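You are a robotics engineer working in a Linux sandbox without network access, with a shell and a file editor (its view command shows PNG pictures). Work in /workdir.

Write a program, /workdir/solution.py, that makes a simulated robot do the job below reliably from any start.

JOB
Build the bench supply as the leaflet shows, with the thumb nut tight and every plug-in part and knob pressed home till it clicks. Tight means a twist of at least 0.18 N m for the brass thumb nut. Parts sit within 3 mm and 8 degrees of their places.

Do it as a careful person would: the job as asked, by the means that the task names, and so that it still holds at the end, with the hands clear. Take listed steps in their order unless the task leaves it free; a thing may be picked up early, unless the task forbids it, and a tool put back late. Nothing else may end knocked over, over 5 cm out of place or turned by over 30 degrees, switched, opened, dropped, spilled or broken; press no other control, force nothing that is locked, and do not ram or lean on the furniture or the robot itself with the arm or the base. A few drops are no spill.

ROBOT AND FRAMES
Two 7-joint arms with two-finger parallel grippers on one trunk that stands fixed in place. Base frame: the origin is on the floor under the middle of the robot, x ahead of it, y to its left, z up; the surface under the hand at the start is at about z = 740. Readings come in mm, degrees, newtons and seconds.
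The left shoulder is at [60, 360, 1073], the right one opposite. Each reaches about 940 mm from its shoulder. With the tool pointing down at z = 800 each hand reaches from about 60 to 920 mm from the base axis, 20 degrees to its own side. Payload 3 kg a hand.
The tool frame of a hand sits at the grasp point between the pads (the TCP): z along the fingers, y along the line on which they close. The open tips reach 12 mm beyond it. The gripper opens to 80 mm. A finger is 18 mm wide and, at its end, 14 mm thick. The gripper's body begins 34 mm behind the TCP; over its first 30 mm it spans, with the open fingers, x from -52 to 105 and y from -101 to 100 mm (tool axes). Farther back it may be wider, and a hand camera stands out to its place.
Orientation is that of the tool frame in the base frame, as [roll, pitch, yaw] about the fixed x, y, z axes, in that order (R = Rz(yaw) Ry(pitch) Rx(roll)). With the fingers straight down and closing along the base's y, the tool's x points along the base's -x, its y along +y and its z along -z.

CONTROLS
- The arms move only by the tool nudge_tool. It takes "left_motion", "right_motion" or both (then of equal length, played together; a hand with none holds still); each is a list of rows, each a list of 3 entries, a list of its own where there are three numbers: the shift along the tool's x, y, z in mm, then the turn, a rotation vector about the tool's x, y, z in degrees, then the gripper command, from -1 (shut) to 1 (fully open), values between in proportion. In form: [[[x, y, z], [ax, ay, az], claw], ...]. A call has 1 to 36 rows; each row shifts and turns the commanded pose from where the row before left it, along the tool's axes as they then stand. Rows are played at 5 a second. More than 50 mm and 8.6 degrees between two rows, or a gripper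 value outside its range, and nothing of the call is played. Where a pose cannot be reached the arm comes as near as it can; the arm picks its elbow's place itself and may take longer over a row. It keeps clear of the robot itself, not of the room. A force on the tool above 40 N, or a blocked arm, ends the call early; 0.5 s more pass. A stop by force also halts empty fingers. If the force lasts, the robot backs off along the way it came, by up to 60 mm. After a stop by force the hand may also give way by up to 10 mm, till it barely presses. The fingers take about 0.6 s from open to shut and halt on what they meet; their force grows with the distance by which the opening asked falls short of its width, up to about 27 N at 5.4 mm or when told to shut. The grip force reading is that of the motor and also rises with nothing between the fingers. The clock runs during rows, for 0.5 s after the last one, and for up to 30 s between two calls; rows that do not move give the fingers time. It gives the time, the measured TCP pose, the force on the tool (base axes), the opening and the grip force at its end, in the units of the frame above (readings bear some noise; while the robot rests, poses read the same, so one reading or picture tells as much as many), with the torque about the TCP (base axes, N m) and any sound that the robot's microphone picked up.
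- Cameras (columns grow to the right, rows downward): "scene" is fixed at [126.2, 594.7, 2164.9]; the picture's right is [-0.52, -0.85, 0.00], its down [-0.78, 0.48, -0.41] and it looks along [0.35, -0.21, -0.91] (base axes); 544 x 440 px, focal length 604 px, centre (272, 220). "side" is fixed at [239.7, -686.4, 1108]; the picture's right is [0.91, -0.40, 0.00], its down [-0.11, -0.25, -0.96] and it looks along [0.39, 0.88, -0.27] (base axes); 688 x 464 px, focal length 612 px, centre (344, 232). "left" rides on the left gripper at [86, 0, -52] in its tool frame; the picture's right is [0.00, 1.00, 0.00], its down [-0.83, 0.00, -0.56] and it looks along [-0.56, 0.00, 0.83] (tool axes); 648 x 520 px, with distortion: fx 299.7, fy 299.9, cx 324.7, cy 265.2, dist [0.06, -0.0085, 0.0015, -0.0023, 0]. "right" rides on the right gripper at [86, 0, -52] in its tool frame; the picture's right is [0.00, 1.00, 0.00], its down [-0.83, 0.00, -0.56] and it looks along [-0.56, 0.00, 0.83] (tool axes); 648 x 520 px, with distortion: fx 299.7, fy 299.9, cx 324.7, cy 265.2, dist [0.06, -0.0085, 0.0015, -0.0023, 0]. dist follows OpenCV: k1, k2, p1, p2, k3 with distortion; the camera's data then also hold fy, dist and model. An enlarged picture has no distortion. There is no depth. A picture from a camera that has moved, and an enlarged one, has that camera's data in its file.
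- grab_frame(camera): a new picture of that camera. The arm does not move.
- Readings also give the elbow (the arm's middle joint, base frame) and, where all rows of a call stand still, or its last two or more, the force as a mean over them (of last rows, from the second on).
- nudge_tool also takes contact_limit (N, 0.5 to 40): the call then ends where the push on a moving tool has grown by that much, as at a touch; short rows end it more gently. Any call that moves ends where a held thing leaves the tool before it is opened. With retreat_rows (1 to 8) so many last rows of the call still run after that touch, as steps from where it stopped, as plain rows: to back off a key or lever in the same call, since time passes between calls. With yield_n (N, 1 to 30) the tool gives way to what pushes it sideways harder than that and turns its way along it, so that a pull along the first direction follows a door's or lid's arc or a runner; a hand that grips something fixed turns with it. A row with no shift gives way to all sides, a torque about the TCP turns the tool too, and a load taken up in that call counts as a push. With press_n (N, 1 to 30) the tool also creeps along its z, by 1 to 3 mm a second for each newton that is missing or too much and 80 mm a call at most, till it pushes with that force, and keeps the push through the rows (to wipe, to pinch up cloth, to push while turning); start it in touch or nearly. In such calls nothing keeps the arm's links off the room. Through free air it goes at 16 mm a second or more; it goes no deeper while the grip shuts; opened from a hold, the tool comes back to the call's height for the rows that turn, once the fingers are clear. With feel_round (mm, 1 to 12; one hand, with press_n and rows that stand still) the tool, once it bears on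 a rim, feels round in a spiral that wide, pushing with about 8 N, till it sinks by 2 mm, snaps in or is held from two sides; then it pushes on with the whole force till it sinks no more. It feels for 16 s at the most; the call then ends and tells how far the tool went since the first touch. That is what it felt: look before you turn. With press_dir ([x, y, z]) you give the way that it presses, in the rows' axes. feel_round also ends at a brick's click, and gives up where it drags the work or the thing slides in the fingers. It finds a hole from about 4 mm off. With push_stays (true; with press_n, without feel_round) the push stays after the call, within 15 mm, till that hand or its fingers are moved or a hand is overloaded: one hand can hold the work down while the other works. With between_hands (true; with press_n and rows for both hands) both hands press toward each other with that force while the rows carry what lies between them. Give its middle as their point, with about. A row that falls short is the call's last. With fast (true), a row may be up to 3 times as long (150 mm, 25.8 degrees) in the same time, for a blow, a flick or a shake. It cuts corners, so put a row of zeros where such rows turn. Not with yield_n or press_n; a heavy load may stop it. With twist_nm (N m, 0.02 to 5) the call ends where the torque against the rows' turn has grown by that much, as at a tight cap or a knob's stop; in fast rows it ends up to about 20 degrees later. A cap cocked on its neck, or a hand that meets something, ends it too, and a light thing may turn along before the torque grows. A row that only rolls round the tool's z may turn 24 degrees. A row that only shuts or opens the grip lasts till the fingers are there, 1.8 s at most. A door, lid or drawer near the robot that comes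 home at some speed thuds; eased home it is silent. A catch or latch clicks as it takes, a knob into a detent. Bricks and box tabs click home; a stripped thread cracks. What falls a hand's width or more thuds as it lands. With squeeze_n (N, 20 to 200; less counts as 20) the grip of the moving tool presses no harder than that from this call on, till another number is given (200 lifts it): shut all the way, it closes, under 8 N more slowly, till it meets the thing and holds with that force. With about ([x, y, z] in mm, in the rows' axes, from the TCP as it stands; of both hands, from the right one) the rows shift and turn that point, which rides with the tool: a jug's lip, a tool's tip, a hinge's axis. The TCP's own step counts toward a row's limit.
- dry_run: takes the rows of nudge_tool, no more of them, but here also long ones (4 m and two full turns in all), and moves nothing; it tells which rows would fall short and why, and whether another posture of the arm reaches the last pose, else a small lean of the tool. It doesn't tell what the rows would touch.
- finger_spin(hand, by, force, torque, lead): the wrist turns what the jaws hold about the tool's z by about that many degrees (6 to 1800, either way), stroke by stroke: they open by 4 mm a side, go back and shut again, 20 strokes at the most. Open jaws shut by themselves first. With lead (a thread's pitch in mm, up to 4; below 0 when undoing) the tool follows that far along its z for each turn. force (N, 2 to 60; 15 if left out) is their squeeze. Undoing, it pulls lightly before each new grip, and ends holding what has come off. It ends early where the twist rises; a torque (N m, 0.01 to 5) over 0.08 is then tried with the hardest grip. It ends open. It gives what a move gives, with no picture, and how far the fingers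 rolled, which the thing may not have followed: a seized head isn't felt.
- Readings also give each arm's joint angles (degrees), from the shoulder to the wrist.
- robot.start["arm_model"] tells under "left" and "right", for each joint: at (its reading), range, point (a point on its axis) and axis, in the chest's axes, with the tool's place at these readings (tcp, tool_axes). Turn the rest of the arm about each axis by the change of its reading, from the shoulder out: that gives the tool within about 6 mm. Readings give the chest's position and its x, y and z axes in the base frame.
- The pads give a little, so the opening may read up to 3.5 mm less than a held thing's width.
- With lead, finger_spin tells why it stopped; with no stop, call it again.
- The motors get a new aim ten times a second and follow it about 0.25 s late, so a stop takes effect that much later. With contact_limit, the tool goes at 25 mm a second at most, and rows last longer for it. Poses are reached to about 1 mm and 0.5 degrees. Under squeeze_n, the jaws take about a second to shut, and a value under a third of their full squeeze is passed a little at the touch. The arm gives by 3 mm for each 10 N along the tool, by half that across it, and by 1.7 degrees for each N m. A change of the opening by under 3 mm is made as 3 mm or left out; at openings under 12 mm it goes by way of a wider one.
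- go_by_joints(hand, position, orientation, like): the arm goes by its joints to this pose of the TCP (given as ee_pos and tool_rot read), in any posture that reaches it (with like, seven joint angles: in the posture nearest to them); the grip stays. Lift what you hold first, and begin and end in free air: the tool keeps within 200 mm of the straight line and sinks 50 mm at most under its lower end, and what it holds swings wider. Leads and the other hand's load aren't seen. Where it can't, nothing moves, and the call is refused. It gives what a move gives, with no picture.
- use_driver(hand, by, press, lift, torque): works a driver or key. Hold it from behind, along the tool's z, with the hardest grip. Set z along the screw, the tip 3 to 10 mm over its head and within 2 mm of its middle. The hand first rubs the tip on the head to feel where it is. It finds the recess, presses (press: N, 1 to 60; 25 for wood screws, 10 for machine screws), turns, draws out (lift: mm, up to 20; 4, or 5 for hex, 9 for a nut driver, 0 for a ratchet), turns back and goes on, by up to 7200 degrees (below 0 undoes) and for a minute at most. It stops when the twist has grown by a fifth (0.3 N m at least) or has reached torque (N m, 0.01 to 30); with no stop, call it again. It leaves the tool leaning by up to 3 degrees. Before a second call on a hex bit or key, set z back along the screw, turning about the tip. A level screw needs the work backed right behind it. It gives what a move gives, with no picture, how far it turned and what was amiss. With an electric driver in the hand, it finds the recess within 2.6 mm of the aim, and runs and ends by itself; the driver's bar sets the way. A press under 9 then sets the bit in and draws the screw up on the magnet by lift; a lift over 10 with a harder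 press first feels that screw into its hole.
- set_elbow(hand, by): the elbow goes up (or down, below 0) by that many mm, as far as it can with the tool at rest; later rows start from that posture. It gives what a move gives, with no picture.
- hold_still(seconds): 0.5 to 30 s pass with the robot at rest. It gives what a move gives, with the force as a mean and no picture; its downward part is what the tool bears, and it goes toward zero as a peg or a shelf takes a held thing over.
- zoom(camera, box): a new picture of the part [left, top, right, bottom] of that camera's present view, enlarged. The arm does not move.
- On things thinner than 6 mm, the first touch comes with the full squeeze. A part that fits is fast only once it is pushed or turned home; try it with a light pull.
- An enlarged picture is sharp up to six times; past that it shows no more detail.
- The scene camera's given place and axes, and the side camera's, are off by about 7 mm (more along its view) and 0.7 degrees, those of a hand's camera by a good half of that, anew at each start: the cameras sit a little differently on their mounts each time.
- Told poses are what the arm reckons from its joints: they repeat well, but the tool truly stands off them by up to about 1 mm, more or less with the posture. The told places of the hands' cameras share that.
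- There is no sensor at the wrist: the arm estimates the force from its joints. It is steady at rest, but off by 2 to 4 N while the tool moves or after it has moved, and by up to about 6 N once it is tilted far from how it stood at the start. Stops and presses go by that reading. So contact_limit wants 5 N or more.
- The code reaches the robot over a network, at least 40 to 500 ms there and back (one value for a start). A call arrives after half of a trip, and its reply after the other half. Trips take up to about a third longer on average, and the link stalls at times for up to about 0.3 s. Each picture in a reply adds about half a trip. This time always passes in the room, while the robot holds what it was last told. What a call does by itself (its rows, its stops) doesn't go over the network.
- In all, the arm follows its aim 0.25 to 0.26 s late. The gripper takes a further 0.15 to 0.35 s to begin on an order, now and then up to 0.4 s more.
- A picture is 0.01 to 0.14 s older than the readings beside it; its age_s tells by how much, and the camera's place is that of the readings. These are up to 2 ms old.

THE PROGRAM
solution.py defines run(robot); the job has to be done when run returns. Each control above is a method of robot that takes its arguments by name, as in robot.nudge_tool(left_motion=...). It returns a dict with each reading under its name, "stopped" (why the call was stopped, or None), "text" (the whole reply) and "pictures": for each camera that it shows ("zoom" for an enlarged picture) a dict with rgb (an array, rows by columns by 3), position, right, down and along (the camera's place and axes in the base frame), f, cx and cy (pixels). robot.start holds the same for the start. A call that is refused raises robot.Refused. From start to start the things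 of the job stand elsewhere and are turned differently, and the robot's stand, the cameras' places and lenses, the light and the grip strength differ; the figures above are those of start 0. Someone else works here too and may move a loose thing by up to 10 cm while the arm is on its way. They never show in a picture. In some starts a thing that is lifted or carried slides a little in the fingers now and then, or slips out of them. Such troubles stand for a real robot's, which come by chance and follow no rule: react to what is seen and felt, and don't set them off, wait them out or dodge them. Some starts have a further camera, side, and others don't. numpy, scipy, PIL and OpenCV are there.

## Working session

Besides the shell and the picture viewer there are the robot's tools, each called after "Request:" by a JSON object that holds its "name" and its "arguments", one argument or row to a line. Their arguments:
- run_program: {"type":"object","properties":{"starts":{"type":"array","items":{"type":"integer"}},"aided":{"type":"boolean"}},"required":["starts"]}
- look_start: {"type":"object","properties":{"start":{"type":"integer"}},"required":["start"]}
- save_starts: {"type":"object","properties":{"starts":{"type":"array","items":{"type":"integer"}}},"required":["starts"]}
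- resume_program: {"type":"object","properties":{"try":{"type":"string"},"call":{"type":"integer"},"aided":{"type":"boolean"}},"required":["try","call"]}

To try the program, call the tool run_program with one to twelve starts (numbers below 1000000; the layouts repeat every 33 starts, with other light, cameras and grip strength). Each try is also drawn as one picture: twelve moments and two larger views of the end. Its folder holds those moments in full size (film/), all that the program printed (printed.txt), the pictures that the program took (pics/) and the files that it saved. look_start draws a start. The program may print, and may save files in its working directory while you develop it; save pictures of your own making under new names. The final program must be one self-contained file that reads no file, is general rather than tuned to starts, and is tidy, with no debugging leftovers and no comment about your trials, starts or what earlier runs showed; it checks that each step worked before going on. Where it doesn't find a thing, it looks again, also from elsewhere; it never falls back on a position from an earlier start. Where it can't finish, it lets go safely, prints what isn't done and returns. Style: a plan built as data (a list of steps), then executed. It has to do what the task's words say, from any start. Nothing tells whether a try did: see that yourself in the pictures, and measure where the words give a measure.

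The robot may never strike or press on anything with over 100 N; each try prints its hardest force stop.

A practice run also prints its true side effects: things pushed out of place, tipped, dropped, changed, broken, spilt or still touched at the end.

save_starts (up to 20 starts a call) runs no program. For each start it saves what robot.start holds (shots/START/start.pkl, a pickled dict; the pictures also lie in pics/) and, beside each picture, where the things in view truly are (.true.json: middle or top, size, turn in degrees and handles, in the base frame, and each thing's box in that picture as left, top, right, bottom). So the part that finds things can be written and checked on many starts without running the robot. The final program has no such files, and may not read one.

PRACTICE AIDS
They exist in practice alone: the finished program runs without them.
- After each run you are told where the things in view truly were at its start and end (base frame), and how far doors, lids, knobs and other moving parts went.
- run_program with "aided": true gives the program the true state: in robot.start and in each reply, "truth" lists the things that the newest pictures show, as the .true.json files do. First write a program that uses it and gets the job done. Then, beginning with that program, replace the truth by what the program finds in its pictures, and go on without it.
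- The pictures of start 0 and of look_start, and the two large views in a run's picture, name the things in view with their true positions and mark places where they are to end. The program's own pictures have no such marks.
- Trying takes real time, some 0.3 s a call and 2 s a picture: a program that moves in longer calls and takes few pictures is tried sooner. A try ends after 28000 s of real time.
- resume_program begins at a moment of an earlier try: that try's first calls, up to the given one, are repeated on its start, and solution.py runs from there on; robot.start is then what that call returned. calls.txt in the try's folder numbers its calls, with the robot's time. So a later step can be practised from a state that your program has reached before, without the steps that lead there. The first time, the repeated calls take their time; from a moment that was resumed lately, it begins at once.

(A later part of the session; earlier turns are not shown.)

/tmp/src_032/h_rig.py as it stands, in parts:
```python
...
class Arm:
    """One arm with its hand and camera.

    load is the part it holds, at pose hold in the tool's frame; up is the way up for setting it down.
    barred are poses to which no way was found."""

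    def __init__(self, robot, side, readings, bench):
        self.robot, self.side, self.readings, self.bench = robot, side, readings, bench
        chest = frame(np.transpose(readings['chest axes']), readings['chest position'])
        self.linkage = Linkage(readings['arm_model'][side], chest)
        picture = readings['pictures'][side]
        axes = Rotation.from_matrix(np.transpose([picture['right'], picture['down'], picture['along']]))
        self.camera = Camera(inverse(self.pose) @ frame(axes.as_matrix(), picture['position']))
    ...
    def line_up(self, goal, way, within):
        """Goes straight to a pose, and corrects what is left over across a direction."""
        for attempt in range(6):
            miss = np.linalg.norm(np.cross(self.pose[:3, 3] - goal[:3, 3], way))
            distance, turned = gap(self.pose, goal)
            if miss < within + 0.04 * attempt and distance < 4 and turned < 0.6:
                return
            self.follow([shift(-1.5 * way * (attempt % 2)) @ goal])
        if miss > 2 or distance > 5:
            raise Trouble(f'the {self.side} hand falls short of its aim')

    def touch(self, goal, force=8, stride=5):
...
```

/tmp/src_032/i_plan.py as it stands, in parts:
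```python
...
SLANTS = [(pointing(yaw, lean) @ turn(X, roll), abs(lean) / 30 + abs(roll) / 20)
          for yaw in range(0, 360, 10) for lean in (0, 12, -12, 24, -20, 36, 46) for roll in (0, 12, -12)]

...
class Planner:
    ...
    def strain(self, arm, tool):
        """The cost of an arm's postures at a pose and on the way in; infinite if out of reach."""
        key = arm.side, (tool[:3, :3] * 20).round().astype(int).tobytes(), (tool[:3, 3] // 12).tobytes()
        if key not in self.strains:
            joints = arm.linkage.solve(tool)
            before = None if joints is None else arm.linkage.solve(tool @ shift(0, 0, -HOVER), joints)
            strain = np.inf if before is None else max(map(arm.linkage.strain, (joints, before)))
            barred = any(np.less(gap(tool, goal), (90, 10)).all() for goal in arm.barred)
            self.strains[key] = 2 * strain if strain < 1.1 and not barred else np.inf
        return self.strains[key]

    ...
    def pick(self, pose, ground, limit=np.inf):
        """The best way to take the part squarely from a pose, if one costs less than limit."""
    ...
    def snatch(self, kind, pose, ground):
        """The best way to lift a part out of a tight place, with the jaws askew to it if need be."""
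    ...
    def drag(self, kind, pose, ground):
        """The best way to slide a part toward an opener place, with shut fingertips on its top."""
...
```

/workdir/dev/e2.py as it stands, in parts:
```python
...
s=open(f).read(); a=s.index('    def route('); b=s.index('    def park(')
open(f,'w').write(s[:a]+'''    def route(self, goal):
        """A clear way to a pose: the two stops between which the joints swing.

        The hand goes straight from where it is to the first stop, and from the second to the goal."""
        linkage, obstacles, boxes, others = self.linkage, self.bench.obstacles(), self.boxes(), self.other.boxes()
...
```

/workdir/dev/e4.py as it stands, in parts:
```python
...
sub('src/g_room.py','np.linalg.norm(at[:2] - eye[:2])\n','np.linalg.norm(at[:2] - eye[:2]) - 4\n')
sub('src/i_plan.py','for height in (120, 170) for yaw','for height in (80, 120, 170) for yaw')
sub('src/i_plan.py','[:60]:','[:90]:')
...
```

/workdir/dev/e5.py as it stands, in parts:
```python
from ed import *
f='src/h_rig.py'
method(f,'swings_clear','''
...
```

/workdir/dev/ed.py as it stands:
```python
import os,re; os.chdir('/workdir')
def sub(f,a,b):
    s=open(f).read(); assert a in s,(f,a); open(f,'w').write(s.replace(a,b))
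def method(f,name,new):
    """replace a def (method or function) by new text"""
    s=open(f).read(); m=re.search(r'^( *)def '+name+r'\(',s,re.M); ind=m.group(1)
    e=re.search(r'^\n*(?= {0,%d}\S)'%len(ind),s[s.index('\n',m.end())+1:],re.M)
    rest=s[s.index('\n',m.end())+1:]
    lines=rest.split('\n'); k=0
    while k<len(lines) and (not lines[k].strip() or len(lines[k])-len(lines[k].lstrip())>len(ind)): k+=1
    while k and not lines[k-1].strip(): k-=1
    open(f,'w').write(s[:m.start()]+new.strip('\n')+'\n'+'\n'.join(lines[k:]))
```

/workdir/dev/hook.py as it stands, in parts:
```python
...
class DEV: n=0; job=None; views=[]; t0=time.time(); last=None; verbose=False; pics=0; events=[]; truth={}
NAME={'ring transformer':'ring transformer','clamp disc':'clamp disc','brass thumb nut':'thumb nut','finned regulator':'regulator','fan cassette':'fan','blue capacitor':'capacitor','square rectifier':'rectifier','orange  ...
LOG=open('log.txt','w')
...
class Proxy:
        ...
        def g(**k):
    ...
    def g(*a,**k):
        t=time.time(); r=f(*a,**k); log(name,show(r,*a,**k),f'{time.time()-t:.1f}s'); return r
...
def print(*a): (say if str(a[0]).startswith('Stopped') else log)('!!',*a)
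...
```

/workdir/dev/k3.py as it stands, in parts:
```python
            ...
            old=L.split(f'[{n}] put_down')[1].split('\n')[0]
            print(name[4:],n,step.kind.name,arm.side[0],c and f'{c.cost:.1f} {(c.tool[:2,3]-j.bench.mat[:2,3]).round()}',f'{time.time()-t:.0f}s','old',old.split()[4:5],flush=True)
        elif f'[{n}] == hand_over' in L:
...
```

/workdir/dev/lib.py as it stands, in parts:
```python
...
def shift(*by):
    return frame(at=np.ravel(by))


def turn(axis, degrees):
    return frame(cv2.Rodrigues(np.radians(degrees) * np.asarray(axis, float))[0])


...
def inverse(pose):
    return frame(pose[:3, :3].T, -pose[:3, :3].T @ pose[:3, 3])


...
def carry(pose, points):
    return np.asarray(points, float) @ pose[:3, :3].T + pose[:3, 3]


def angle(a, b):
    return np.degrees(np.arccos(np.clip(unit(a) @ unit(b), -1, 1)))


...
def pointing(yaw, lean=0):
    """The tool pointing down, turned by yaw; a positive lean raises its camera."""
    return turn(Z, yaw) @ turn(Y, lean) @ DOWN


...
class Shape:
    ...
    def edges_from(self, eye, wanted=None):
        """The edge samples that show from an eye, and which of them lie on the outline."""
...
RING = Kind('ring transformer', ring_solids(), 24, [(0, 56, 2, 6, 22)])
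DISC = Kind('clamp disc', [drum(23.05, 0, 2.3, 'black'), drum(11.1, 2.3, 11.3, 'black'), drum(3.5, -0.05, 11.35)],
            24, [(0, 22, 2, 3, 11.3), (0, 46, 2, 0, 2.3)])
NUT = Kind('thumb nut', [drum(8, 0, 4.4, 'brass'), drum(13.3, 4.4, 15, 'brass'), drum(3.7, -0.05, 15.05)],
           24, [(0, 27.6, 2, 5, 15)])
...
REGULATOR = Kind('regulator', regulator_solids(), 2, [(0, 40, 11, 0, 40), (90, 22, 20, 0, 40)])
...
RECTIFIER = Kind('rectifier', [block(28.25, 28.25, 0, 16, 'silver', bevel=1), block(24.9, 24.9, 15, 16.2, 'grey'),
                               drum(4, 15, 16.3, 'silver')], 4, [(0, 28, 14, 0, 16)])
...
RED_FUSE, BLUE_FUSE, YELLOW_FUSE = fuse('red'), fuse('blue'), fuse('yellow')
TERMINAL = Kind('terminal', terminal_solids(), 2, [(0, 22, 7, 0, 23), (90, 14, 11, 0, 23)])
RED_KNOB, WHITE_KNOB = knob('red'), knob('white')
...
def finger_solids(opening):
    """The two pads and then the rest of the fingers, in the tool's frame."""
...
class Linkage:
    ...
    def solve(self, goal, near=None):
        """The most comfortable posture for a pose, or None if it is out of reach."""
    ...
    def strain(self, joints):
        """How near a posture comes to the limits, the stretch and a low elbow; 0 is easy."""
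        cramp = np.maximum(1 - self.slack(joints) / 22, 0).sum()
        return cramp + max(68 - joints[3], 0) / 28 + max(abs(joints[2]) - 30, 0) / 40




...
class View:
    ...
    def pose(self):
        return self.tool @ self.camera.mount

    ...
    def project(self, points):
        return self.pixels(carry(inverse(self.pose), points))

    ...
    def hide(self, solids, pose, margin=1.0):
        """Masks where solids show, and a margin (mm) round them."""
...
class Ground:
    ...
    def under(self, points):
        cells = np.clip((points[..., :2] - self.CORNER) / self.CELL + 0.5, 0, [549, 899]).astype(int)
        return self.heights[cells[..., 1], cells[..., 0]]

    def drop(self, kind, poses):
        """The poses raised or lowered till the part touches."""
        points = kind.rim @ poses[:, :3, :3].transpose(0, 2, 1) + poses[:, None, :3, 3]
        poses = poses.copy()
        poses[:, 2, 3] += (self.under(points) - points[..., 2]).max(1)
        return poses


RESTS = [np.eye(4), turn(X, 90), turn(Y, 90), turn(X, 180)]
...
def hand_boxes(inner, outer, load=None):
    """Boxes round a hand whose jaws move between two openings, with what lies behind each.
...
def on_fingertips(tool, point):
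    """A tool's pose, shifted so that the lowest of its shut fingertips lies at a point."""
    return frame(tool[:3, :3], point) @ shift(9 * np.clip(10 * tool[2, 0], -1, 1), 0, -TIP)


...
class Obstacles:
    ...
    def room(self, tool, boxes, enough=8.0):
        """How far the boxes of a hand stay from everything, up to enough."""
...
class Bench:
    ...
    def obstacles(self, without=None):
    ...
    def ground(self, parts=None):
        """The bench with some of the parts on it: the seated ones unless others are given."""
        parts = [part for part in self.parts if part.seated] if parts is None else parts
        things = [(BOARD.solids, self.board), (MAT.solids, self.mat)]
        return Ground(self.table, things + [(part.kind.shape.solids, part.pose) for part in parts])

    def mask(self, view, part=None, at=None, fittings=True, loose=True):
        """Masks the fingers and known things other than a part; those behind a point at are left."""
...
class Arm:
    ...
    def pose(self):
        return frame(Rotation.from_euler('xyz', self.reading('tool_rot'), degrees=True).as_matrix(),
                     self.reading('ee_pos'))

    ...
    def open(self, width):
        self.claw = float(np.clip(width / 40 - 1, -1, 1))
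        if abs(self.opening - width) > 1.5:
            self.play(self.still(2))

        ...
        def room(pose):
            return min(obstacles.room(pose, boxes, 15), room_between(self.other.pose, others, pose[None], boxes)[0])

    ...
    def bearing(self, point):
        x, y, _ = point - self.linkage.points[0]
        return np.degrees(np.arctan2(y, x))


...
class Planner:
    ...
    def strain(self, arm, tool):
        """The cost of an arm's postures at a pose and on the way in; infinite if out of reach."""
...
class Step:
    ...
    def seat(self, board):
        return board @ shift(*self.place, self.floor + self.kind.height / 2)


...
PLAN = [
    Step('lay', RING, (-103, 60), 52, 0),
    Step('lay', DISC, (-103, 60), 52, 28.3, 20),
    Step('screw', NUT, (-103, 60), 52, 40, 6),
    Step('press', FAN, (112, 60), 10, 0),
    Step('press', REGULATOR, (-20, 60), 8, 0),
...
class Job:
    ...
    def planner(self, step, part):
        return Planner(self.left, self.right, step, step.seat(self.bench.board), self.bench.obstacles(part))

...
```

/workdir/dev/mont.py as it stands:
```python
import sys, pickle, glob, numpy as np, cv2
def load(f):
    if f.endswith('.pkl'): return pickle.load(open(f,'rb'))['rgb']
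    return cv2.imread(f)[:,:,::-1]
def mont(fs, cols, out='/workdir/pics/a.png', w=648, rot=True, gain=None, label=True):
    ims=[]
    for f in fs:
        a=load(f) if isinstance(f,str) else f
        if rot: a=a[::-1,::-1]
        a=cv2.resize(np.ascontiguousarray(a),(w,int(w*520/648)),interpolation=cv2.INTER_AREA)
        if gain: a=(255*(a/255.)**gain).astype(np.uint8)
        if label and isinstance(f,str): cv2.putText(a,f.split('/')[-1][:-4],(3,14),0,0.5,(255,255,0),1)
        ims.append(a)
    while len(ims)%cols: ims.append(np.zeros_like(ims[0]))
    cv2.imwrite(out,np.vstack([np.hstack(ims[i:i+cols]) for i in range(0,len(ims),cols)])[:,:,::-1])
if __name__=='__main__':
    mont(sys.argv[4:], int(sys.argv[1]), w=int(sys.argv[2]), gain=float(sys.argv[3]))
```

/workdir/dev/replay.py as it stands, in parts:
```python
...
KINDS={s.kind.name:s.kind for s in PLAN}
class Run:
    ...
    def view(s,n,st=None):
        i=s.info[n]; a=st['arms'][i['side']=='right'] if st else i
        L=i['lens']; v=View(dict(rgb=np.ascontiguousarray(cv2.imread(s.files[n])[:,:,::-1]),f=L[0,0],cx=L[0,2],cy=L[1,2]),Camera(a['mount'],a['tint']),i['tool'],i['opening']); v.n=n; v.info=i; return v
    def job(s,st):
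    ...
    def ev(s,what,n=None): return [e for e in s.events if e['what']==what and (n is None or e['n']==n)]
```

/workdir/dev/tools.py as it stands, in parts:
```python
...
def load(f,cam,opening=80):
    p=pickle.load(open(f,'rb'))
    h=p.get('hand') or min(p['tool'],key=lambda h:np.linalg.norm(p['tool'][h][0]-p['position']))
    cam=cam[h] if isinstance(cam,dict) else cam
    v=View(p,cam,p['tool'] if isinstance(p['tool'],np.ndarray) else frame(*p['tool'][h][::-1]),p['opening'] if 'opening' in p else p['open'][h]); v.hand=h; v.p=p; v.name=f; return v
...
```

View /workdir/pics/a.png

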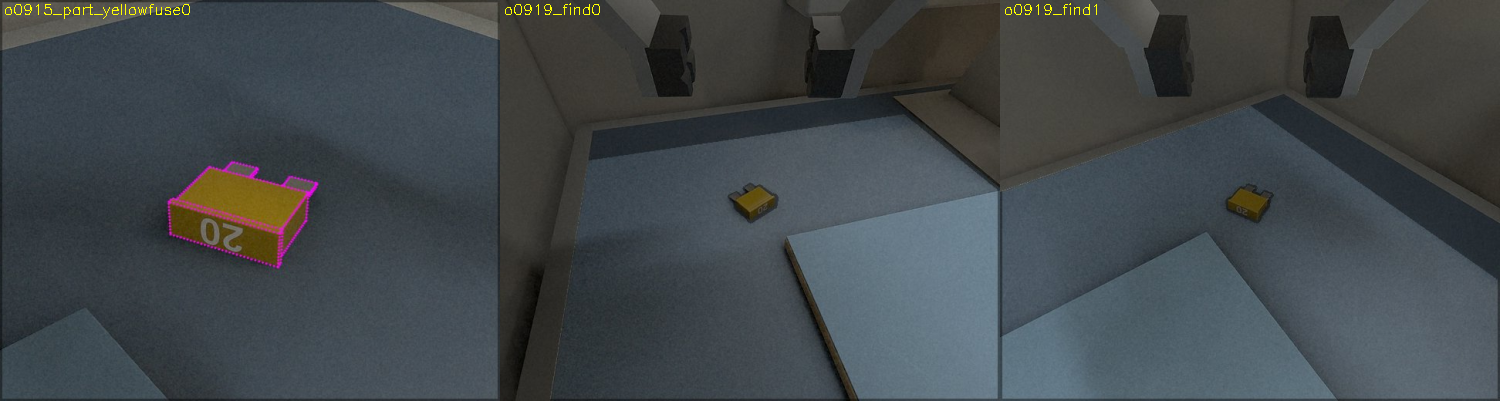

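```bash
cd /workdir/dev; cat > u3.py <<'EOF'
from replay import *
import time
R=Run('032_start34/')
st=R.states[915]; j=R.job(st); b=j.bench
p=[p for p in b.parts if p.kind is YELLOW_FUSE][0]; step=[s for s in PLAN if s.kind is YELLOW_FUSE][0]
P=j.planner(step,p); g=b.ground(); L=j.left.linkage
print('range',L.low,L.high)
pos=p.pose[:3,3]; bearing=j.left.bearing(pos); print('bearing',bearing)
for dyaw in (0,180):
  for lean in (0,10,15,20,24,28,32,36,40,46,52):
    tool=on_fingertips(pointing(bearing+dyaw,lean*(1 if dyaw==0 else -1)),pos+[0,0,-3])
    tool2=on_fingertips(pointing(bearing+dyaw,-lean*(1 if dyaw==0 else -1)),pos+[0,0,-3])
    out=[]
    for t in (tool,tool2):
        q=L.solve(t); out.append((np.round(t[:3,2],2).tolist(), None if q is None else (round(L.strain(q),2),int(q[3])), round(P.strain(j.left,t),2), round(float(P.obstacles.room(t,hand_boxes(29,36))),1)))
    print(dyaw,lean,[o for o in out if o[0][0]>=0])
EOF
python3 u3.py
```

```text
range [-164.  -99. -164.    6. -164.  -33. -209.] [164.  99. 164. 174. 164. 179. 119.]
bearing 19.645810919550005
0 0 [([0.0, 0.0, -1.0], None, inf, 1.8), ([0.0, 0.0, -1.0], None, inf, 1.8)]
0 10 [([0.16, 0.06, -0.98], None, inf, 1.8)]
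0 15 [([0.24, 0.09, -0.97], None, inf, 1.8)]
0 20 [([0.32, 0.11, -0.94], None, inf, 1.8)]
0 24 [([0.38, 0.14, -0.91], None, inf, 1.5)]
0 28 [([0.44, 0.16, -0.88], None, inf, -4.5)]
0 32 [([0.5, 0.18, -0.85], None, inf, -10.5)]
0 36 [([0.55, 0.2, -0.81], None, inf, -15.4)]
0 40 [([0.61, 0.22, -0.77], (np.float64(1.68), 35), inf, -18.4)]
0 46 [([0.68, 0.24, -0.69], (np.float64(1.4), 41), inf, -30.3)]
0 52 [([0.74, 0.26, -0.62], (np.float64(1.46), 41), inf, -41.9)]
180 0 [([-0.0, -0.0, -1.0], None, inf, 1.8), ([-0.0, -0.0, -1.0], None, inf, 1.8)]
180 10 [([0.16, 0.06, -0.98], None, inf, 1.8)]
180 15 [([0.24, 0.09, -0.97], None, inf, 1.8)]
180 20 [([0.32, 0.11, -0.94], None, inf, 1.8)]
180 24 [([0.38, 0.14, -0.91], None, inf, 1.8)]
180 28 [([0.44, 0.16, -0.88], None, inf, 1.8)]
180 32 [([0.5, 0.18, -0.85], None, inf, 1.8)]
180 36 [([0.55, 0.2, -0.81], None, inf, 1.8)]
180 40 [([0.61, 0.22, -0.77], (np.float64(1.67), 35), inf, 1.8)]
180 46 [([0.68, 0.24, -0.69], (np.float64(1.4), 41), inf, -3.4)]
180 52 [([0.74, 0.26, -0.62], (np.float64(1.46), 41), inf, -8.8)]
```

```bash
cd /workdir; python3 - <<'EOF'
import json,glob,pickle,numpy as np
for s in (1,0,2,3,10,16):
    f=sorted(glob.glob(f'shots/{s}/pics/*scene*.true.json'))[0]; T=json.load(open(f))
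    T=T if isinstance(T,list) else T.get('things',T)
    print(s,[(t['name'][:8],np.round(t.get('centre',t.get('middle'))).tolist()) for t in T[:5]])
EOF
ls runs | grep -E 'start1$'; grep -h 'find 2' runs/0{14,19,21,22,23}_start1/log.txt 2>/dev/null | grep -oE 'yellow fu [^;]*'
```

```text
1 [('supply c', [666.0, 244.0, 786.0]), ('ring tra', [767.0, 679.0, 754.0]), ('clamp di', [368.0, 389.0, 746.0]), ('brass th', [585.0, 500.0, 759.0]), ('finned r', [506.0, 220.0, 751.0])]
0 [('supply c', [616.0, 244.0, 786.0]), ('ring tra', [762.0, 639.0, 766.0]), ('clamp di', [507.0, 661.0, 753.0]), ('brass th', [673.0, 688.0, 747.0]), ('finned r', [746.0, 296.0, 763.0])]
2 [('supply c', [616.0, 244.0, 786.0]), ('ring tra', [714.0, 551.0, 766.0]), ('clamp di', [831.0, 527.0, 746.0]), ('brass th', [689.0, 475.0, 759.0]), ('finned r', [454.0, 3.0, 751.0])]
3 [('supply c', [616.0, 294.0, 786.0]), ('ring tra', [780.0, 711.0, 761.0]), ('clamp di', [757.0, 542.0, 758.0]), ('brass th', [728.0, 650.0, 759.0]), ('finned r', [477.0, 190.0, 759.0])]
10 [('supply c', [616.0, 294.0, 786.0]), ('ring tra', [653.0, 572.0, 766.0]), ('clamp di', [446.0, 728.0, 746.0]), ('brass th', [834.0, 554.0, 747.0]), ('finned r', [606.0, 86.0, 763.0])]
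16 [('supply c', [616.0, 244.0, 786.0]), ('ring tra', [605.0, 622.0, 766.0]), ('clamp di', [856.0, 648.0, 746.0]), ('brass th', [503.0, 579.0, 759.0]), ('finned r', [526.0, 66.0, 763.0])]
002_start1
007_start1
012_start1
014_start1
yellow fu 0.82 [895. 658. 745.] t92
```

```bash
cd /workdir/dev; cat > u4.py <<'EOF'
from replay import *
rows=[]
for d in sorted(glob.glob('/workdir/runs/024_*')+glob.glob('/workdir/runs/032_*')):
    R=Run(d.split('/')[-1]+'/'); st=R.states[min(R.states)]; s=int(d.split('start')[1])%33
    for i,p in enumerate(st['parts']):
        if p['pose'] is not None:
            x=p['pose'][:3,3]; r=min(np.linalg.norm(x[:2]-[60,y]) for y in (360,-360))
            rows.append((round(r),s,PLAN[i].kind.name,x.round().tolist(),(x-st['mat'][:3,3])[:2].round().tolist()))
rows.sort(reverse=True)
for r in rows[:16]: print(r)
rel=np.array([r[4] for r in rows]); print(rel.min(0),rel.max(0),len(rows))
EOF
python3 u4.py
```

```text
(885, 1, 'yellow fuse', [894.0, 657.0, 746.0], [203.0, 413.0])
(877, 15, 'rectifier', [929.0, 475.0, 746.0], [189.0, 281.0])
(877, 15, 'fan', [912.0, -150.0, 756.0], [172.0, -344.0])
(863, 15, 'relay', [870.0, -60.0, 763.0], [130.0, -254.0])
(858, 11, 'fan', [840.0, -2.0, 746.0], [201.0, -348.0])
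(847, 16, 'clamp disc', [857.0, 646.0, 744.0], [217.0, 402.0])
(846, 16, 'clamp disc', [856.0, 648.0, 746.0], [215.0, 404.0])
(838, 17, 'rectifier', [876.0, 551.0, 749.0], [186.0, 307.0])
(838, 15, 'ring transformer', [875.0, 552.0, 765.0], [135.0, 359.0])
(837, 19, 'ring transformer', [858.0, 614.0, 760.0], [167.0, 419.0])
(837, 9, 'relay', [872.0, -155.0, 747.0], [182.0, -349.0])
(836, 21, 'ring transformer', [814.0, 720.0, 761.0], [174.0, 377.0])
(834, 18, 'terminal', [837.0, -57.0, 747.0], [197.0, -251.0])
(833, 1, 'terminal', [860.0, -129.0, 748.0], [169.0, -373.0])
(827, 19, 'relay', [865.0, -167.0, 751.0], [174.0, -362.0])
(823, 16, 'relay', [819.0, -43.0, 748.0], [178.0, -287.0])
[-322. -450.] [222. 479.] 480
```

```bash
cd /workdir; python3 - <<'EOF'
import sys; sys.path.insert(0,'dev')
from ed import *
sub('src/i_plan.py','''        """The cost of an arm's postures at a pose and on the way in; infinite if out of reach."""''','''        """The cost of an arm's postures at a pose and on the way in; infinite if out of reach.

        Only at the edge of its reach may the arm be all but straight."""''')
sub('src/i_plan.py','''            self.strains[key] = 2 * strain if strain < 1.1 and not barred else np.inf''','''            far = np.linalg.norm((tool[:3, 3] - arm.linkage.points[0])[:2]) > 835
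            self.strains[key] = 2 * strain if strain < (1.75 if far else 1.1) and not barred else np.inf''')
sub('src/i_plan.py','''for lean in (0, 12, -12, 24, -20, 36, 46) for roll''','''for lean in (0, 12, -12, 24, -20, 33, 40, 47) for roll''')
EOF
python3 build.py; cd dev; cat > u5.py <<'EOF'
from replay import *
import time
def ch(c): return 'NONE' if not c else f'{c.arm.side} {c.grasp.entry} w{c.grasp.width:.0f} lean{angle(c.tool[:3,2],-Z):.0f} c{c.cost:.1f} at {c.tool[:3,3].round(1)} q{c.arm.linkage.solve(c.tool).round()}'
R=Run('032_start34/')
st=R.states[915]; j=R.job(st); b=j.bench
p=[p for p in b.parts if p.kind is YELLOW_FUSE][0]; step=[s for s in PLAN if s.kind is YELLOW_FUSE][0]
P=j.planner(step,p); g=b.ground()
t=time.time(); print('pick',ch(P.pick(p.pose,g)),time.time()-t)
t=time.time(); print('snatch',ch(P.snatch(p.kind,p.pose,g)),time.time()-t)
t=time.time(); c=P.drag(p.kind,p.pose,g); print('drag',c and (c.by.round(),c.tool[:3,2].round(2),c.arm.linkage.solve(c.tool).round()),time.time()-t)
EOF
python3 u5.py
```

```text
pick NONE 0.19492292404174805
snatch left askew w31 lean40 c6.3 at [885.5 653.7 756.8] q[ -19.   82.   -0.   46.   -0.   11. -179.] 5.331619024276733
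drag (array([-48.,  27.,   0.]), array([ 0.63,  0.21, -0.75]), array([ -23.,   85.,    6.,   41.,  -10.,   13., -192.])) 2.601580858230591
```

```bash
cd /workdir/dev; cat > u6.py <<'EOF'
from replay import *
import time,sys
def ch(c): return 'NONE' if not c else f'{c.arm.side[0]} {c.grasp.entry} l{angle(c.tool[:3,2],-Z):.0f} c{c.cost:.1f} q4={c.arm.linkage.solve(c.tool)[3]:.0f}'
seed=int(sys.argv[1]); rng=np.random.default_rng(seed)
RS=[Run(n+'/') for n in ('032_start34','032_start48','032_start44')]
steps=list({s.kind.name:s for s in PLAN}.values()); steps=[s for s in steps if s.kind.name not in ('blue fuse','red fuse','white knob')]
t0=time.time()
for rep in range(3):
  for step in steps:
    R=RS[rng.integers(3)]; st=R.states[min(R.states)]; j=R.job(st); b=j.bench; kind=step.kind
    for i,p in enumerate(b.parts):
        k=PLAN.index(step)
        p.seated=i<k; p.pose=PLAN[i].seat(b.board) if i<k else None
    p=b.parts[PLAN.index(step)]; g=b.ground()
    while True:
        rel=rng.uniform([60,-450],[222,470]); xy=b.mat[:2,3]+rel; r=min(np.linalg.norm(xy-[60,y]) for y in (360,-360))
        if not 862<r<892: continue
        rest=RESTS[0] if kind in (RING,DISC,NUT,RECTIFIER) else RESTS[2] if kind not in (REGULATOR,TERMINAL) else RESTS[1]
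        if kind is RED_KNOB: rest=RESTS[rng.integers(2)]
        pose=g.drop(kind,np.array([shift(*xy,760)@turn(Z,rng.uniform(0,360))@rest]))[0]
        pts=carry(pose,kind.rim)
        if np.ptp(g.under(pts))>1 or (abs(xy[1]-b.leaflet[1,3])<250 and pts[:,0].max()>b.leaflet[0,3]-90): continue
        break
    p.pose=pose; P=j.planner(step,p); t=time.time()
    c=P.pick(pose,g); s=None if c else P.snatch(kind,pose,g); d=None if c or s else P.drag(kind,pose,g)
    print(f'{kind.name[:9]:9s} r{r:.0f} rel{rel.round()} z{pose[2,3]:.0f}', 'pick '+ch(c) if c else 'snatch '+ch(s) if s else f'drag {d.by.round()}' if d else 'FAIL', f'{time.time()-t:.0f}s',flush=True)
    if time.time()-t0>520: sys.exit()
EOF
(python3 u6.py 1 > /tmp/u6a.txt 2>&1 &) ; python3 u6.py 2 > /tmp/u6b.txt 2>&1; sleep 20; cat /tmp/u6a.txt /tmp/u6b.txt | sort
```

```text
capacitor r868 rel[ 217. -362.] z750 pick r other l45 c12.7 q4=38 4s
capacitor r869 rel[195. 409.] z750 pick l other l45 c13.1 q4=36 2s
capacitor r874 rel[203. 404.] z750 pick l other l45 c13.9 q4=55 2s
capacitor r877 rel[182. 445.] z751 pick l other l30 c13.7 q4=40 1s
capacitor r882 rel[165. 421.] z751 pick l other l45 c14.7 q4=45 2s
clamp dis r863 rel[ 216. -437.] z746 snatch r askew l40 c3.1 q4=57 6s
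clamp dis r874 rel[174. 457.] z744 snatch l askew l40 c4.1 q4=49 5s
clamp dis r883 rel[212. 380.] z746 snatch l askew l40 c4.8 q4=47 5s
clamp dis r890 rel[ 195. -392.] z746 drag [-28. -48.   0.] 9s
clamp dis r892 rel[188. 469.] z744 snatch l askew l47 c6.4 q4=39 4s
fan       r864 rel[ 206. -345.] z747 pick l side l30 c11.4 q4=60 1s
fan       r869 rel[ 213. -350.] z747 pick r other l45 c14.8 q4=40 2s
fan       r870 rel[ 197. -335.] z749 snatch r askew l40 c6.6 q4=63 9s
fan       r883 rel[209. 410.] z747 pick l side l30 c11.8 q4=55 1s
fan       r884 rel[180. 467.] z747 snatch l askew l47 c8.3 q4=45 9s
rectifier r864 rel[187. 392.] z748 pick l top l45 c15.6 q4=36 1s
rectifier r872 rel[206. 362.] z748 snatch l askew l35 c5.2 q4=50 20s
rectifier r874 rel[182. 311.] z748 pick l top l30 c14.2 q4=36 1s
rectifier r879 rel[189. 441.] z747 snatch l askew l40 c5.6 q4=41 21s
rectifier r879 rel[193. 264.] z748 snatch l askew l40 c5.6 q4=53 24s
red knob  r873 rel[211. 384.] z750 pick l other l45 c12.2 q4=45 1s
red knob  r875 rel[175. 352.] z751 pick l side l30 c14.0 q4=38 1s
red knob  r877 rel[209. 370.] z751 pick l other l30 c13.0 q4=33 2s
red knob  r888 rel[157. 462.] z749 pick l top l45 c15.3 q4=40 2s
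red knob  r891 rel[ 208. -305.] z749 snatch r askew l40 c5.0 q4=45 59s
regulator r867 rel[ 120. -218.] z763 pick r other l30 c12.3 q4=47 3s
regulator r873 rel[ 117. -191.] z763 pick r side l45 c7.4 q4=66 5s
regulator r873 rel[197. 414.] z750 pick l other l45 c15.6 q4=47 3s
regulator r880 rel[203. 397.] z751 pick l side l30 c13.5 q4=47 3s
regulator r884 rel[214. 374.] z751 pick l side l30 c13.4 q4=43 1s
relay     r862 rel[192. 400.] z749 pick l side l30 c12.2 q4=47 2s
relay     r864 rel[164. 455.] z750 pick l other l30 c11.9 q4=50 1s
relay     r865 rel[ 207. -347.] z749 pick r side l30 c6.0 q4=49 16s
relay     r871 rel[ 216. -340.] z749 pick r other l45 c17.0 q4=33 1s
relay     r879 rel[ 200. -315.] z750 snatch r askew l40 c5.3 q4=48 31s
ring tran r867 rel[139. 452.] z754 pick l top l30 c3.9 q4=48 3s
ring tran r873 rel[180. 445.] z753 pick l top l30 c4.4 q4=44 3s
ring tran r880 rel[ 181. -373.] z754 pick r top l45 c14.4 q4=48 3s
ring tran r887 rel[215. 383.] z754 pick l top l45 c15.0 q4=44 3s
ring tran r891 rel[211. 407.] z754 pick l top l45 c15.6 q4=38 3s
terminal  r862 rel[182. 199.] z747 snatch l askew l40 c4.7 q4=59 21s
terminal  r867 rel[199. 395.] z746 pick l side l30 c12.9 q4=51 0s
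terminal  r868 rel[ 183. -302.] z747 pick r side l30 c12.2 q4=39 2s
terminal  r868 rel[209. 337.] z747 snatch l askew l40 c4.8 q4=55 16s
terminal  r870 rel[ 190. -316.] z747 snatch r askew l40 c4.7 q4=52 18s
thumb nut r864 rel[ 121. -159.] z760 pick l top l30 c12.9 q4=53 6s
thumb nut r864 rel[ 123. -235.] z760 pick r top l30 c12.7 q4=52 4s
thumb nut r876 rel[200. 392.] z748 pick l top l30 c14.1 q4=38 2s
thumb nut r886 rel[211. 414.] z746 snatch l askew l40 c4.7 q4=49 25s
thumb nut r887 rel[205. 430.] z746 snatch l askew l40 c4.8 q4=50 24s
yellow fu r867 rel[ 177. -418.] z745 snatch r askew l40 c3.3 q4=55 4s
yellow fu r875 rel[ 126. -174.] z757 drag [-39. -39.   0.] 29s
yellow fu r878 rel[186. 440.] z745 snatch l askew l40 c4.6 q4=47 6s
yellow fu r889 rel[190. 458.] z744 snatch l askew l47 c8.1 q4=48 7s
yellow fu r890 rel[185. 470.] z744 snatch l askew l47 c8.4 q4=45 7s
```

```bash
cd /workdir; python3 - <<'EOF'
import sys; sys.path.insert(0,'dev')
from ed import *
sub('src/i_plan.py','''        Only at the edge of its reach may the arm be all but straight."""''','''        Only at the edge of its reach may a posture be both cramped and stretched."""''')
sub('src/i_plan.py','''            far = np.linalg.norm((tool[:3, 3] - arm.linkage.points[0])[:2]) > 835
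            self.strains[key] = 2 * strain if strain < (1.75 if far else 1.1) and not barred else np.inf''','''            far = np.linalg.norm((tool[:3, 3] - arm.linkage.points[0])[:2]) > 835
            bearable = strain < 1.1 or far and strain < 1.7 and joints[3] > 40
            self.strains[key] = 2 * strain if bearable and not barred else np.inf''')
sub('src/h_rig.py','''        if miss > 2 or distance > 5:
''','''        if miss > 2 or distance > 5:
            self.barred.append(goal)
''')
sub('src/h_rig.py','barred are poses to which no way was found.','barred are poses that it could not get to.')
EOF
python3 build.py; cd dev; python3 u5.py; cd ..; for s in 36 48; do echo "## $s"; W=200 bash dev/lg.sh 032_start$s 925 975 | grep -E 'held|!!|==|plan|board' | head -24; done; echo '## 44'; W=200 bash dev/lg.sh 032_start44 845 900 | grep -E 'held|!!|==|plan|board|part' | head -30
```

```text
pick NONE 0.17648053169250488
snatch left askew w31 lean40 c6.3 at [885.5 653.7 756.8] q[ -19.   82.   -0.   46.   -0.   11. -179.] 5.619411945343018
drag (array([-48.,  27.,   0.]), array([ 0.63,  0.21, -0.75]), array([ -23.,   85.,    6.,   41.,  -10.,   13., -192.])) 2.615518808364868
## 36
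[928] plan pick right side w30 lean0 c5.0 at [392.9 85.5 754.2] g[-8.7 0. -7.1] 0.3s
[931] plan pick right side w30 lean0 c4.7 at [392.8 85.5 754. ] g[-8.7 0. -7.1] 0.0s
[937] held yellow fuse 0.48/1.00 moved [ 0.2 0.1 0.1 0. -1.7 0.1] 0.1s
[937] == hand_over yellow fuse real 3493s
[940] held yellow fuse 0.46/1.00 moved [ 0.1 0. -0.1 0. 0.2 -0. ] 0.1s
[944] held yellow fuse 0.53/0.85 moved [ 0.4 -0.3 -0.1 0.3 -0.9 0.5] 0.1s
[944] held yellow fuse 0.60/1.00 moved [-3. -0.6 3.9 1.3 36.1 4.8] 0.1s
[944] !! yellow fuse: it has moved in the fingers
[944] == recover yellow fuse real 3510s
[946] == hand_over yellow fuse real 3513s
[951] held yellow fuse 0.30/0.58 moved [ 1.3 0. 1.8 -0.8 -1.9 -0. ] 0.1s
[951] held yellow fuse 0.41/0.92 moved [ 1. 0.5 -2.5 -1.4 -33.5 -4.7] 0.1s
[957] held yellow fuse 0.47/0.75 moved [ 0.5 -0.1 -0.8 -0.1 -1.3 -0. ] 0.2s
[957] held yellow fuse 0.57/1.00 moved [-7.4 0.3 6.8 -1.3 37. -3.3] 0.1s
[957] !! yellow fuse: it has moved in the fingers
[957] == recover yellow fuse real 3535s
[959] == let_go yellow fuse real 3537s
[973] == pick yellow fuse real 3570s
[973] plan pick right side w30 lean1 c4.6 at [401.7 85.3 754.9] g[-8.7 0. -7.1] 9.1s
## 48
[925] == pick yellow fuse real 3502s
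[925] plan pick right side w30 lean0 c4.5 at [ 478. -124.9 755.1] g[-8.7 0. -7.1] 3.2s
[929] plan pick right side w30 lean0 c5.0 at [ 477.1 -125.5 754.1] g[-8.7 0. -7.1] 0.0s
[932] plan pick right side w30 lean0 c4.9 at [ 477.1 -125.3 754.9] g[-9.7 0. -7.1] 0.0s
[938] held yellow fuse 0.49/0.99 moved [ 0.3 0.2 0.6 0.1 -1.7 0.1] 0.1s
[938] == hand_over yellow fuse real 3525s
[942] held yellow fuse 0.37/0.98 moved [ 0.8 -0. 0.8 0. 3.7 -0.1] 0.2s
[946] held yellow fuse 0.45/0.83 moved [-0.6 -0.2 -0.4 0. -0.7 -0.1] 0.1s
[946] held yellow fuse 0.65/0.97 moved [ 1.6 0.1 0.8 1.6 29.6 4.4] 0.1s
[946] !! yellow fuse: it has moved in the fingers
[946] == recover yellow fuse real 3543s
[948] == hand_over yellow fuse real 3549s
[952] held yellow fuse 0.29/0.67 moved [ 0.9 0.1 1.5 -0.5 5.9 -0.5] 0.1s
[952] held yellow fuse 0.29/0.69 moved [ 1.1 -0.2 1.5 -0.8 6.8 -0.8] 0.1s
[956] held yellow fuse -0.01/0.59 moved [-0.8 0.5 -1.7 -2. -0.5 -1.2] 0.1s
[956] held yellow fuse 0.41/0.69 moved [ -3.5 -0.7 -2.7 1.8 -31.4 -3.2] 0.1s
[956] !! yellow fuse: it has moved in the fingers
[956] == recover yellow fuse real 3572s
[958] == hand_over yellow fuse real 3575s
[962] held yellow fuse 0.39/0.93 moved [ 0.8 0.1 0.4 -0.6 -3.9 0.4] 0.1s
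[967] held yellow fuse 0.44/0.81 moved [-0.5 -0.7 -0.6 -0.4 -1. 0. ] 0.1s
[967] held yellow fuse 0.41/0.99 moved [ 0.5 -0.3 -1.3 -1.5 -2.4 -1.6] 0.0s
[975] held yellow fuse 0.46/0.88 moved [ 0.5 0.1 -1.1 -0.3 0.5 0. ] 0.1s
[975] == fit yellow fuse real 3614s
## 44
[845] == pick blue fuse real 3295s
[845] plan pick right side w30 lean0 c4.5 at [377.5 174.7 753.2] g[-8.7 0. -7.1] 11.3s
[850] part blue fuse 0.67/0.99 at [385.9 174. 744.8] moved [1.5 2.7] err[ 0.9 -0. -0.2] tilt 87.3/88
[850] plan pick right side w30 lean0 c4.9 at [378.8 174.2 752.5] g[-8.7 0. -7.1] 0.2s
[853] part blue fuse 0.29/0.94 at [385.6 173.5 744.2] moved [0.9 2.8] err[ 0.6 -0.5 -0.8] tilt 92.5/88
[853] part blue fuse 0.50/0.95 at [385.7 173.7 745. ] moved [0.8 4. ] err[ 0.7 -0.3 0. ] tilt 88.6/88
[853] plan pick right side w30 lean0 c4.6 at [378.7 173.8 752.9] g[-8.7 0. -7.1] 0.1s
[859] held blue fuse 0.24/0.92 moved [ 0. 0.2 -0.3 -0.1 -0.3 0.4] err[-0.7 -0.1 -0.2] tilt 90.1/88 0.3s
[859] == hand_over blue fuse real 3333s
[862] held blue fuse 0.19/0.74 moved [ 0.7 0.1 -0.6 0.3 0.1 0. ] err[ 2.1 -1. -1.1] tilt 44.9/42 0.1s
[862] held blue fuse 0.19/0.81 moved [ 2.5 0.1 -1.8 0.1 1.1 0.3] err[ 4. -0.9 -2.3] tilt 45.9/42 0.1s
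[865] held blue fuse 0.36/0.71 moved [-0.2 0.9 0.5 -0.6 -1.3 -0.2] err[ 1.9 0.2 -0.6] tilt 43.5/42 0.1s
[865] held blue fuse 0.68/1.00 moved [-3.6 0.6 4.7 -2.4 33.3 -4.3] err[-1.5 -0. 3.5] tilt 78.2/42 0.1s
[865] !! blue fuse: it has moved in the fingers
[865] == recover blue fuse real 3352s
[867] == hand_over blue fuse real 3358s
[871] held blue fuse 0.18/0.56 moved [ 0.6 0. 1. 0.1 1.2 -0. ] err[-1.4 0. 4.6] tilt 63.1/30 0.1s
[871] held blue fuse 0.48/0.93 moved [ 4.4 -0.4 -5.2 1.5 -32.9 3.9] err[ 2.4 -0.4 -1.5] tilt 32.3/30 0.1s
[875] held blue fuse 0.35/0.57 moved [-0.2 0.8 0.3 -0.3 -0.5 -0.1] err[ 1.8 0.5 -0.9] tilt 44.5/42 0.1s
[875] held blue fuse 0.68/1.00 moved [-3.5 0.2 5.2 -1.1 32.2 -3.3] err[-1.5 -0.1 4. ] tilt 77.2/42 0.1s
[875] !! blue fuse: it has moved in the fingers
[875] == recover blue fuse real 3379s
[877] == hand_over blue fuse real 3383s
[881] held blue fuse 0.10/0.47 moved [0.3 0.1 0.4 0.1 1.8 0. ] err[-1.8 -0.7 3.8] tilt 63.3/26 0.1s
[881] held blue fuse 0.23/0.46 moved [ 4.2 0.1 0.8 -4.8 4.3 -7. ] err[ 2.1 -0.7 4.3] tilt 66.5/26 0.1s
[881] !! blue fuse: it is not in the fingers as it should be
[881] == recover blue fuse real 3394s
[883] == let_go blue fuse real 3400s
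[896] == pick blue fuse real 3433s
[896] plan pick NONE 0.0s
```

```bash
cd /workdir/dev; grep -n "def overlay" -A8 tools.py | head -14; cat > u7.py <<'EOF'
from replay import *
k=0
for name,n in (('032_start36',944),('032_start48',946),('032_start44',865)):
    R=Run(name+'/')
    for e in R.ev('held',n):
        st=e['state']; j=R.job(st); b=j.bench; kind=KINDS[e['kind']]
        v=b.mask(R.view(n,st),at=e['guess'][:3,3]); v.hide(finger_solids(j.right.opening),j.right.pose,1.5)
        im=(255*(v.rgb/255.)**.7).astype(np.uint8); im[v.free==0]=(im[v.free==0]*0.6).astype(np.uint8)
        sh,_=kind.shape.edges_from((inverse(e['pose'])@v.pose)[:3,3])
        for u in v.project(carry(e['pose'],kind.shape.edge[sh])): cv2.circle(im,tuple(np.int32(u)),2,(255,0,255),-1)
        cv2.imwrite(f'/tmp/h{k}.jpg',im[:,:,::-1]); k+=1
EOF
python3 u7.py; cd ..; rm -f pics/a.png; python3 dev/mont.py 2 560 1 /tmp/h[0-5].jpg
```

```text
16:def overlay(v,items,s=1,g=0.7,dim=True,crop=None):
17-    im=(255*(v.rgb/255.)**g).astype(np.uint8)
18-    if dim: im[v.free==0]=(im[v.free==0]*0.6).astype(np.uint8)
19-    im=cv2.resize(im,None,fx=s,fy=s,interpolation=cv2.INTER_CUBIC)
20-    for it in items:
21-        shape,pose=it[:2]; col=it[2] if len(it)>2 else (255,0,255)
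22-        sh,_=shape.edges_from((inverse(pose)@v.pose)[:3,3])
23-        P=carry(pose,shape.edge[sh]); P=P[carry(inverse(v.pose),P)[:,2]>10]
24-        for u in v.project(P):
```

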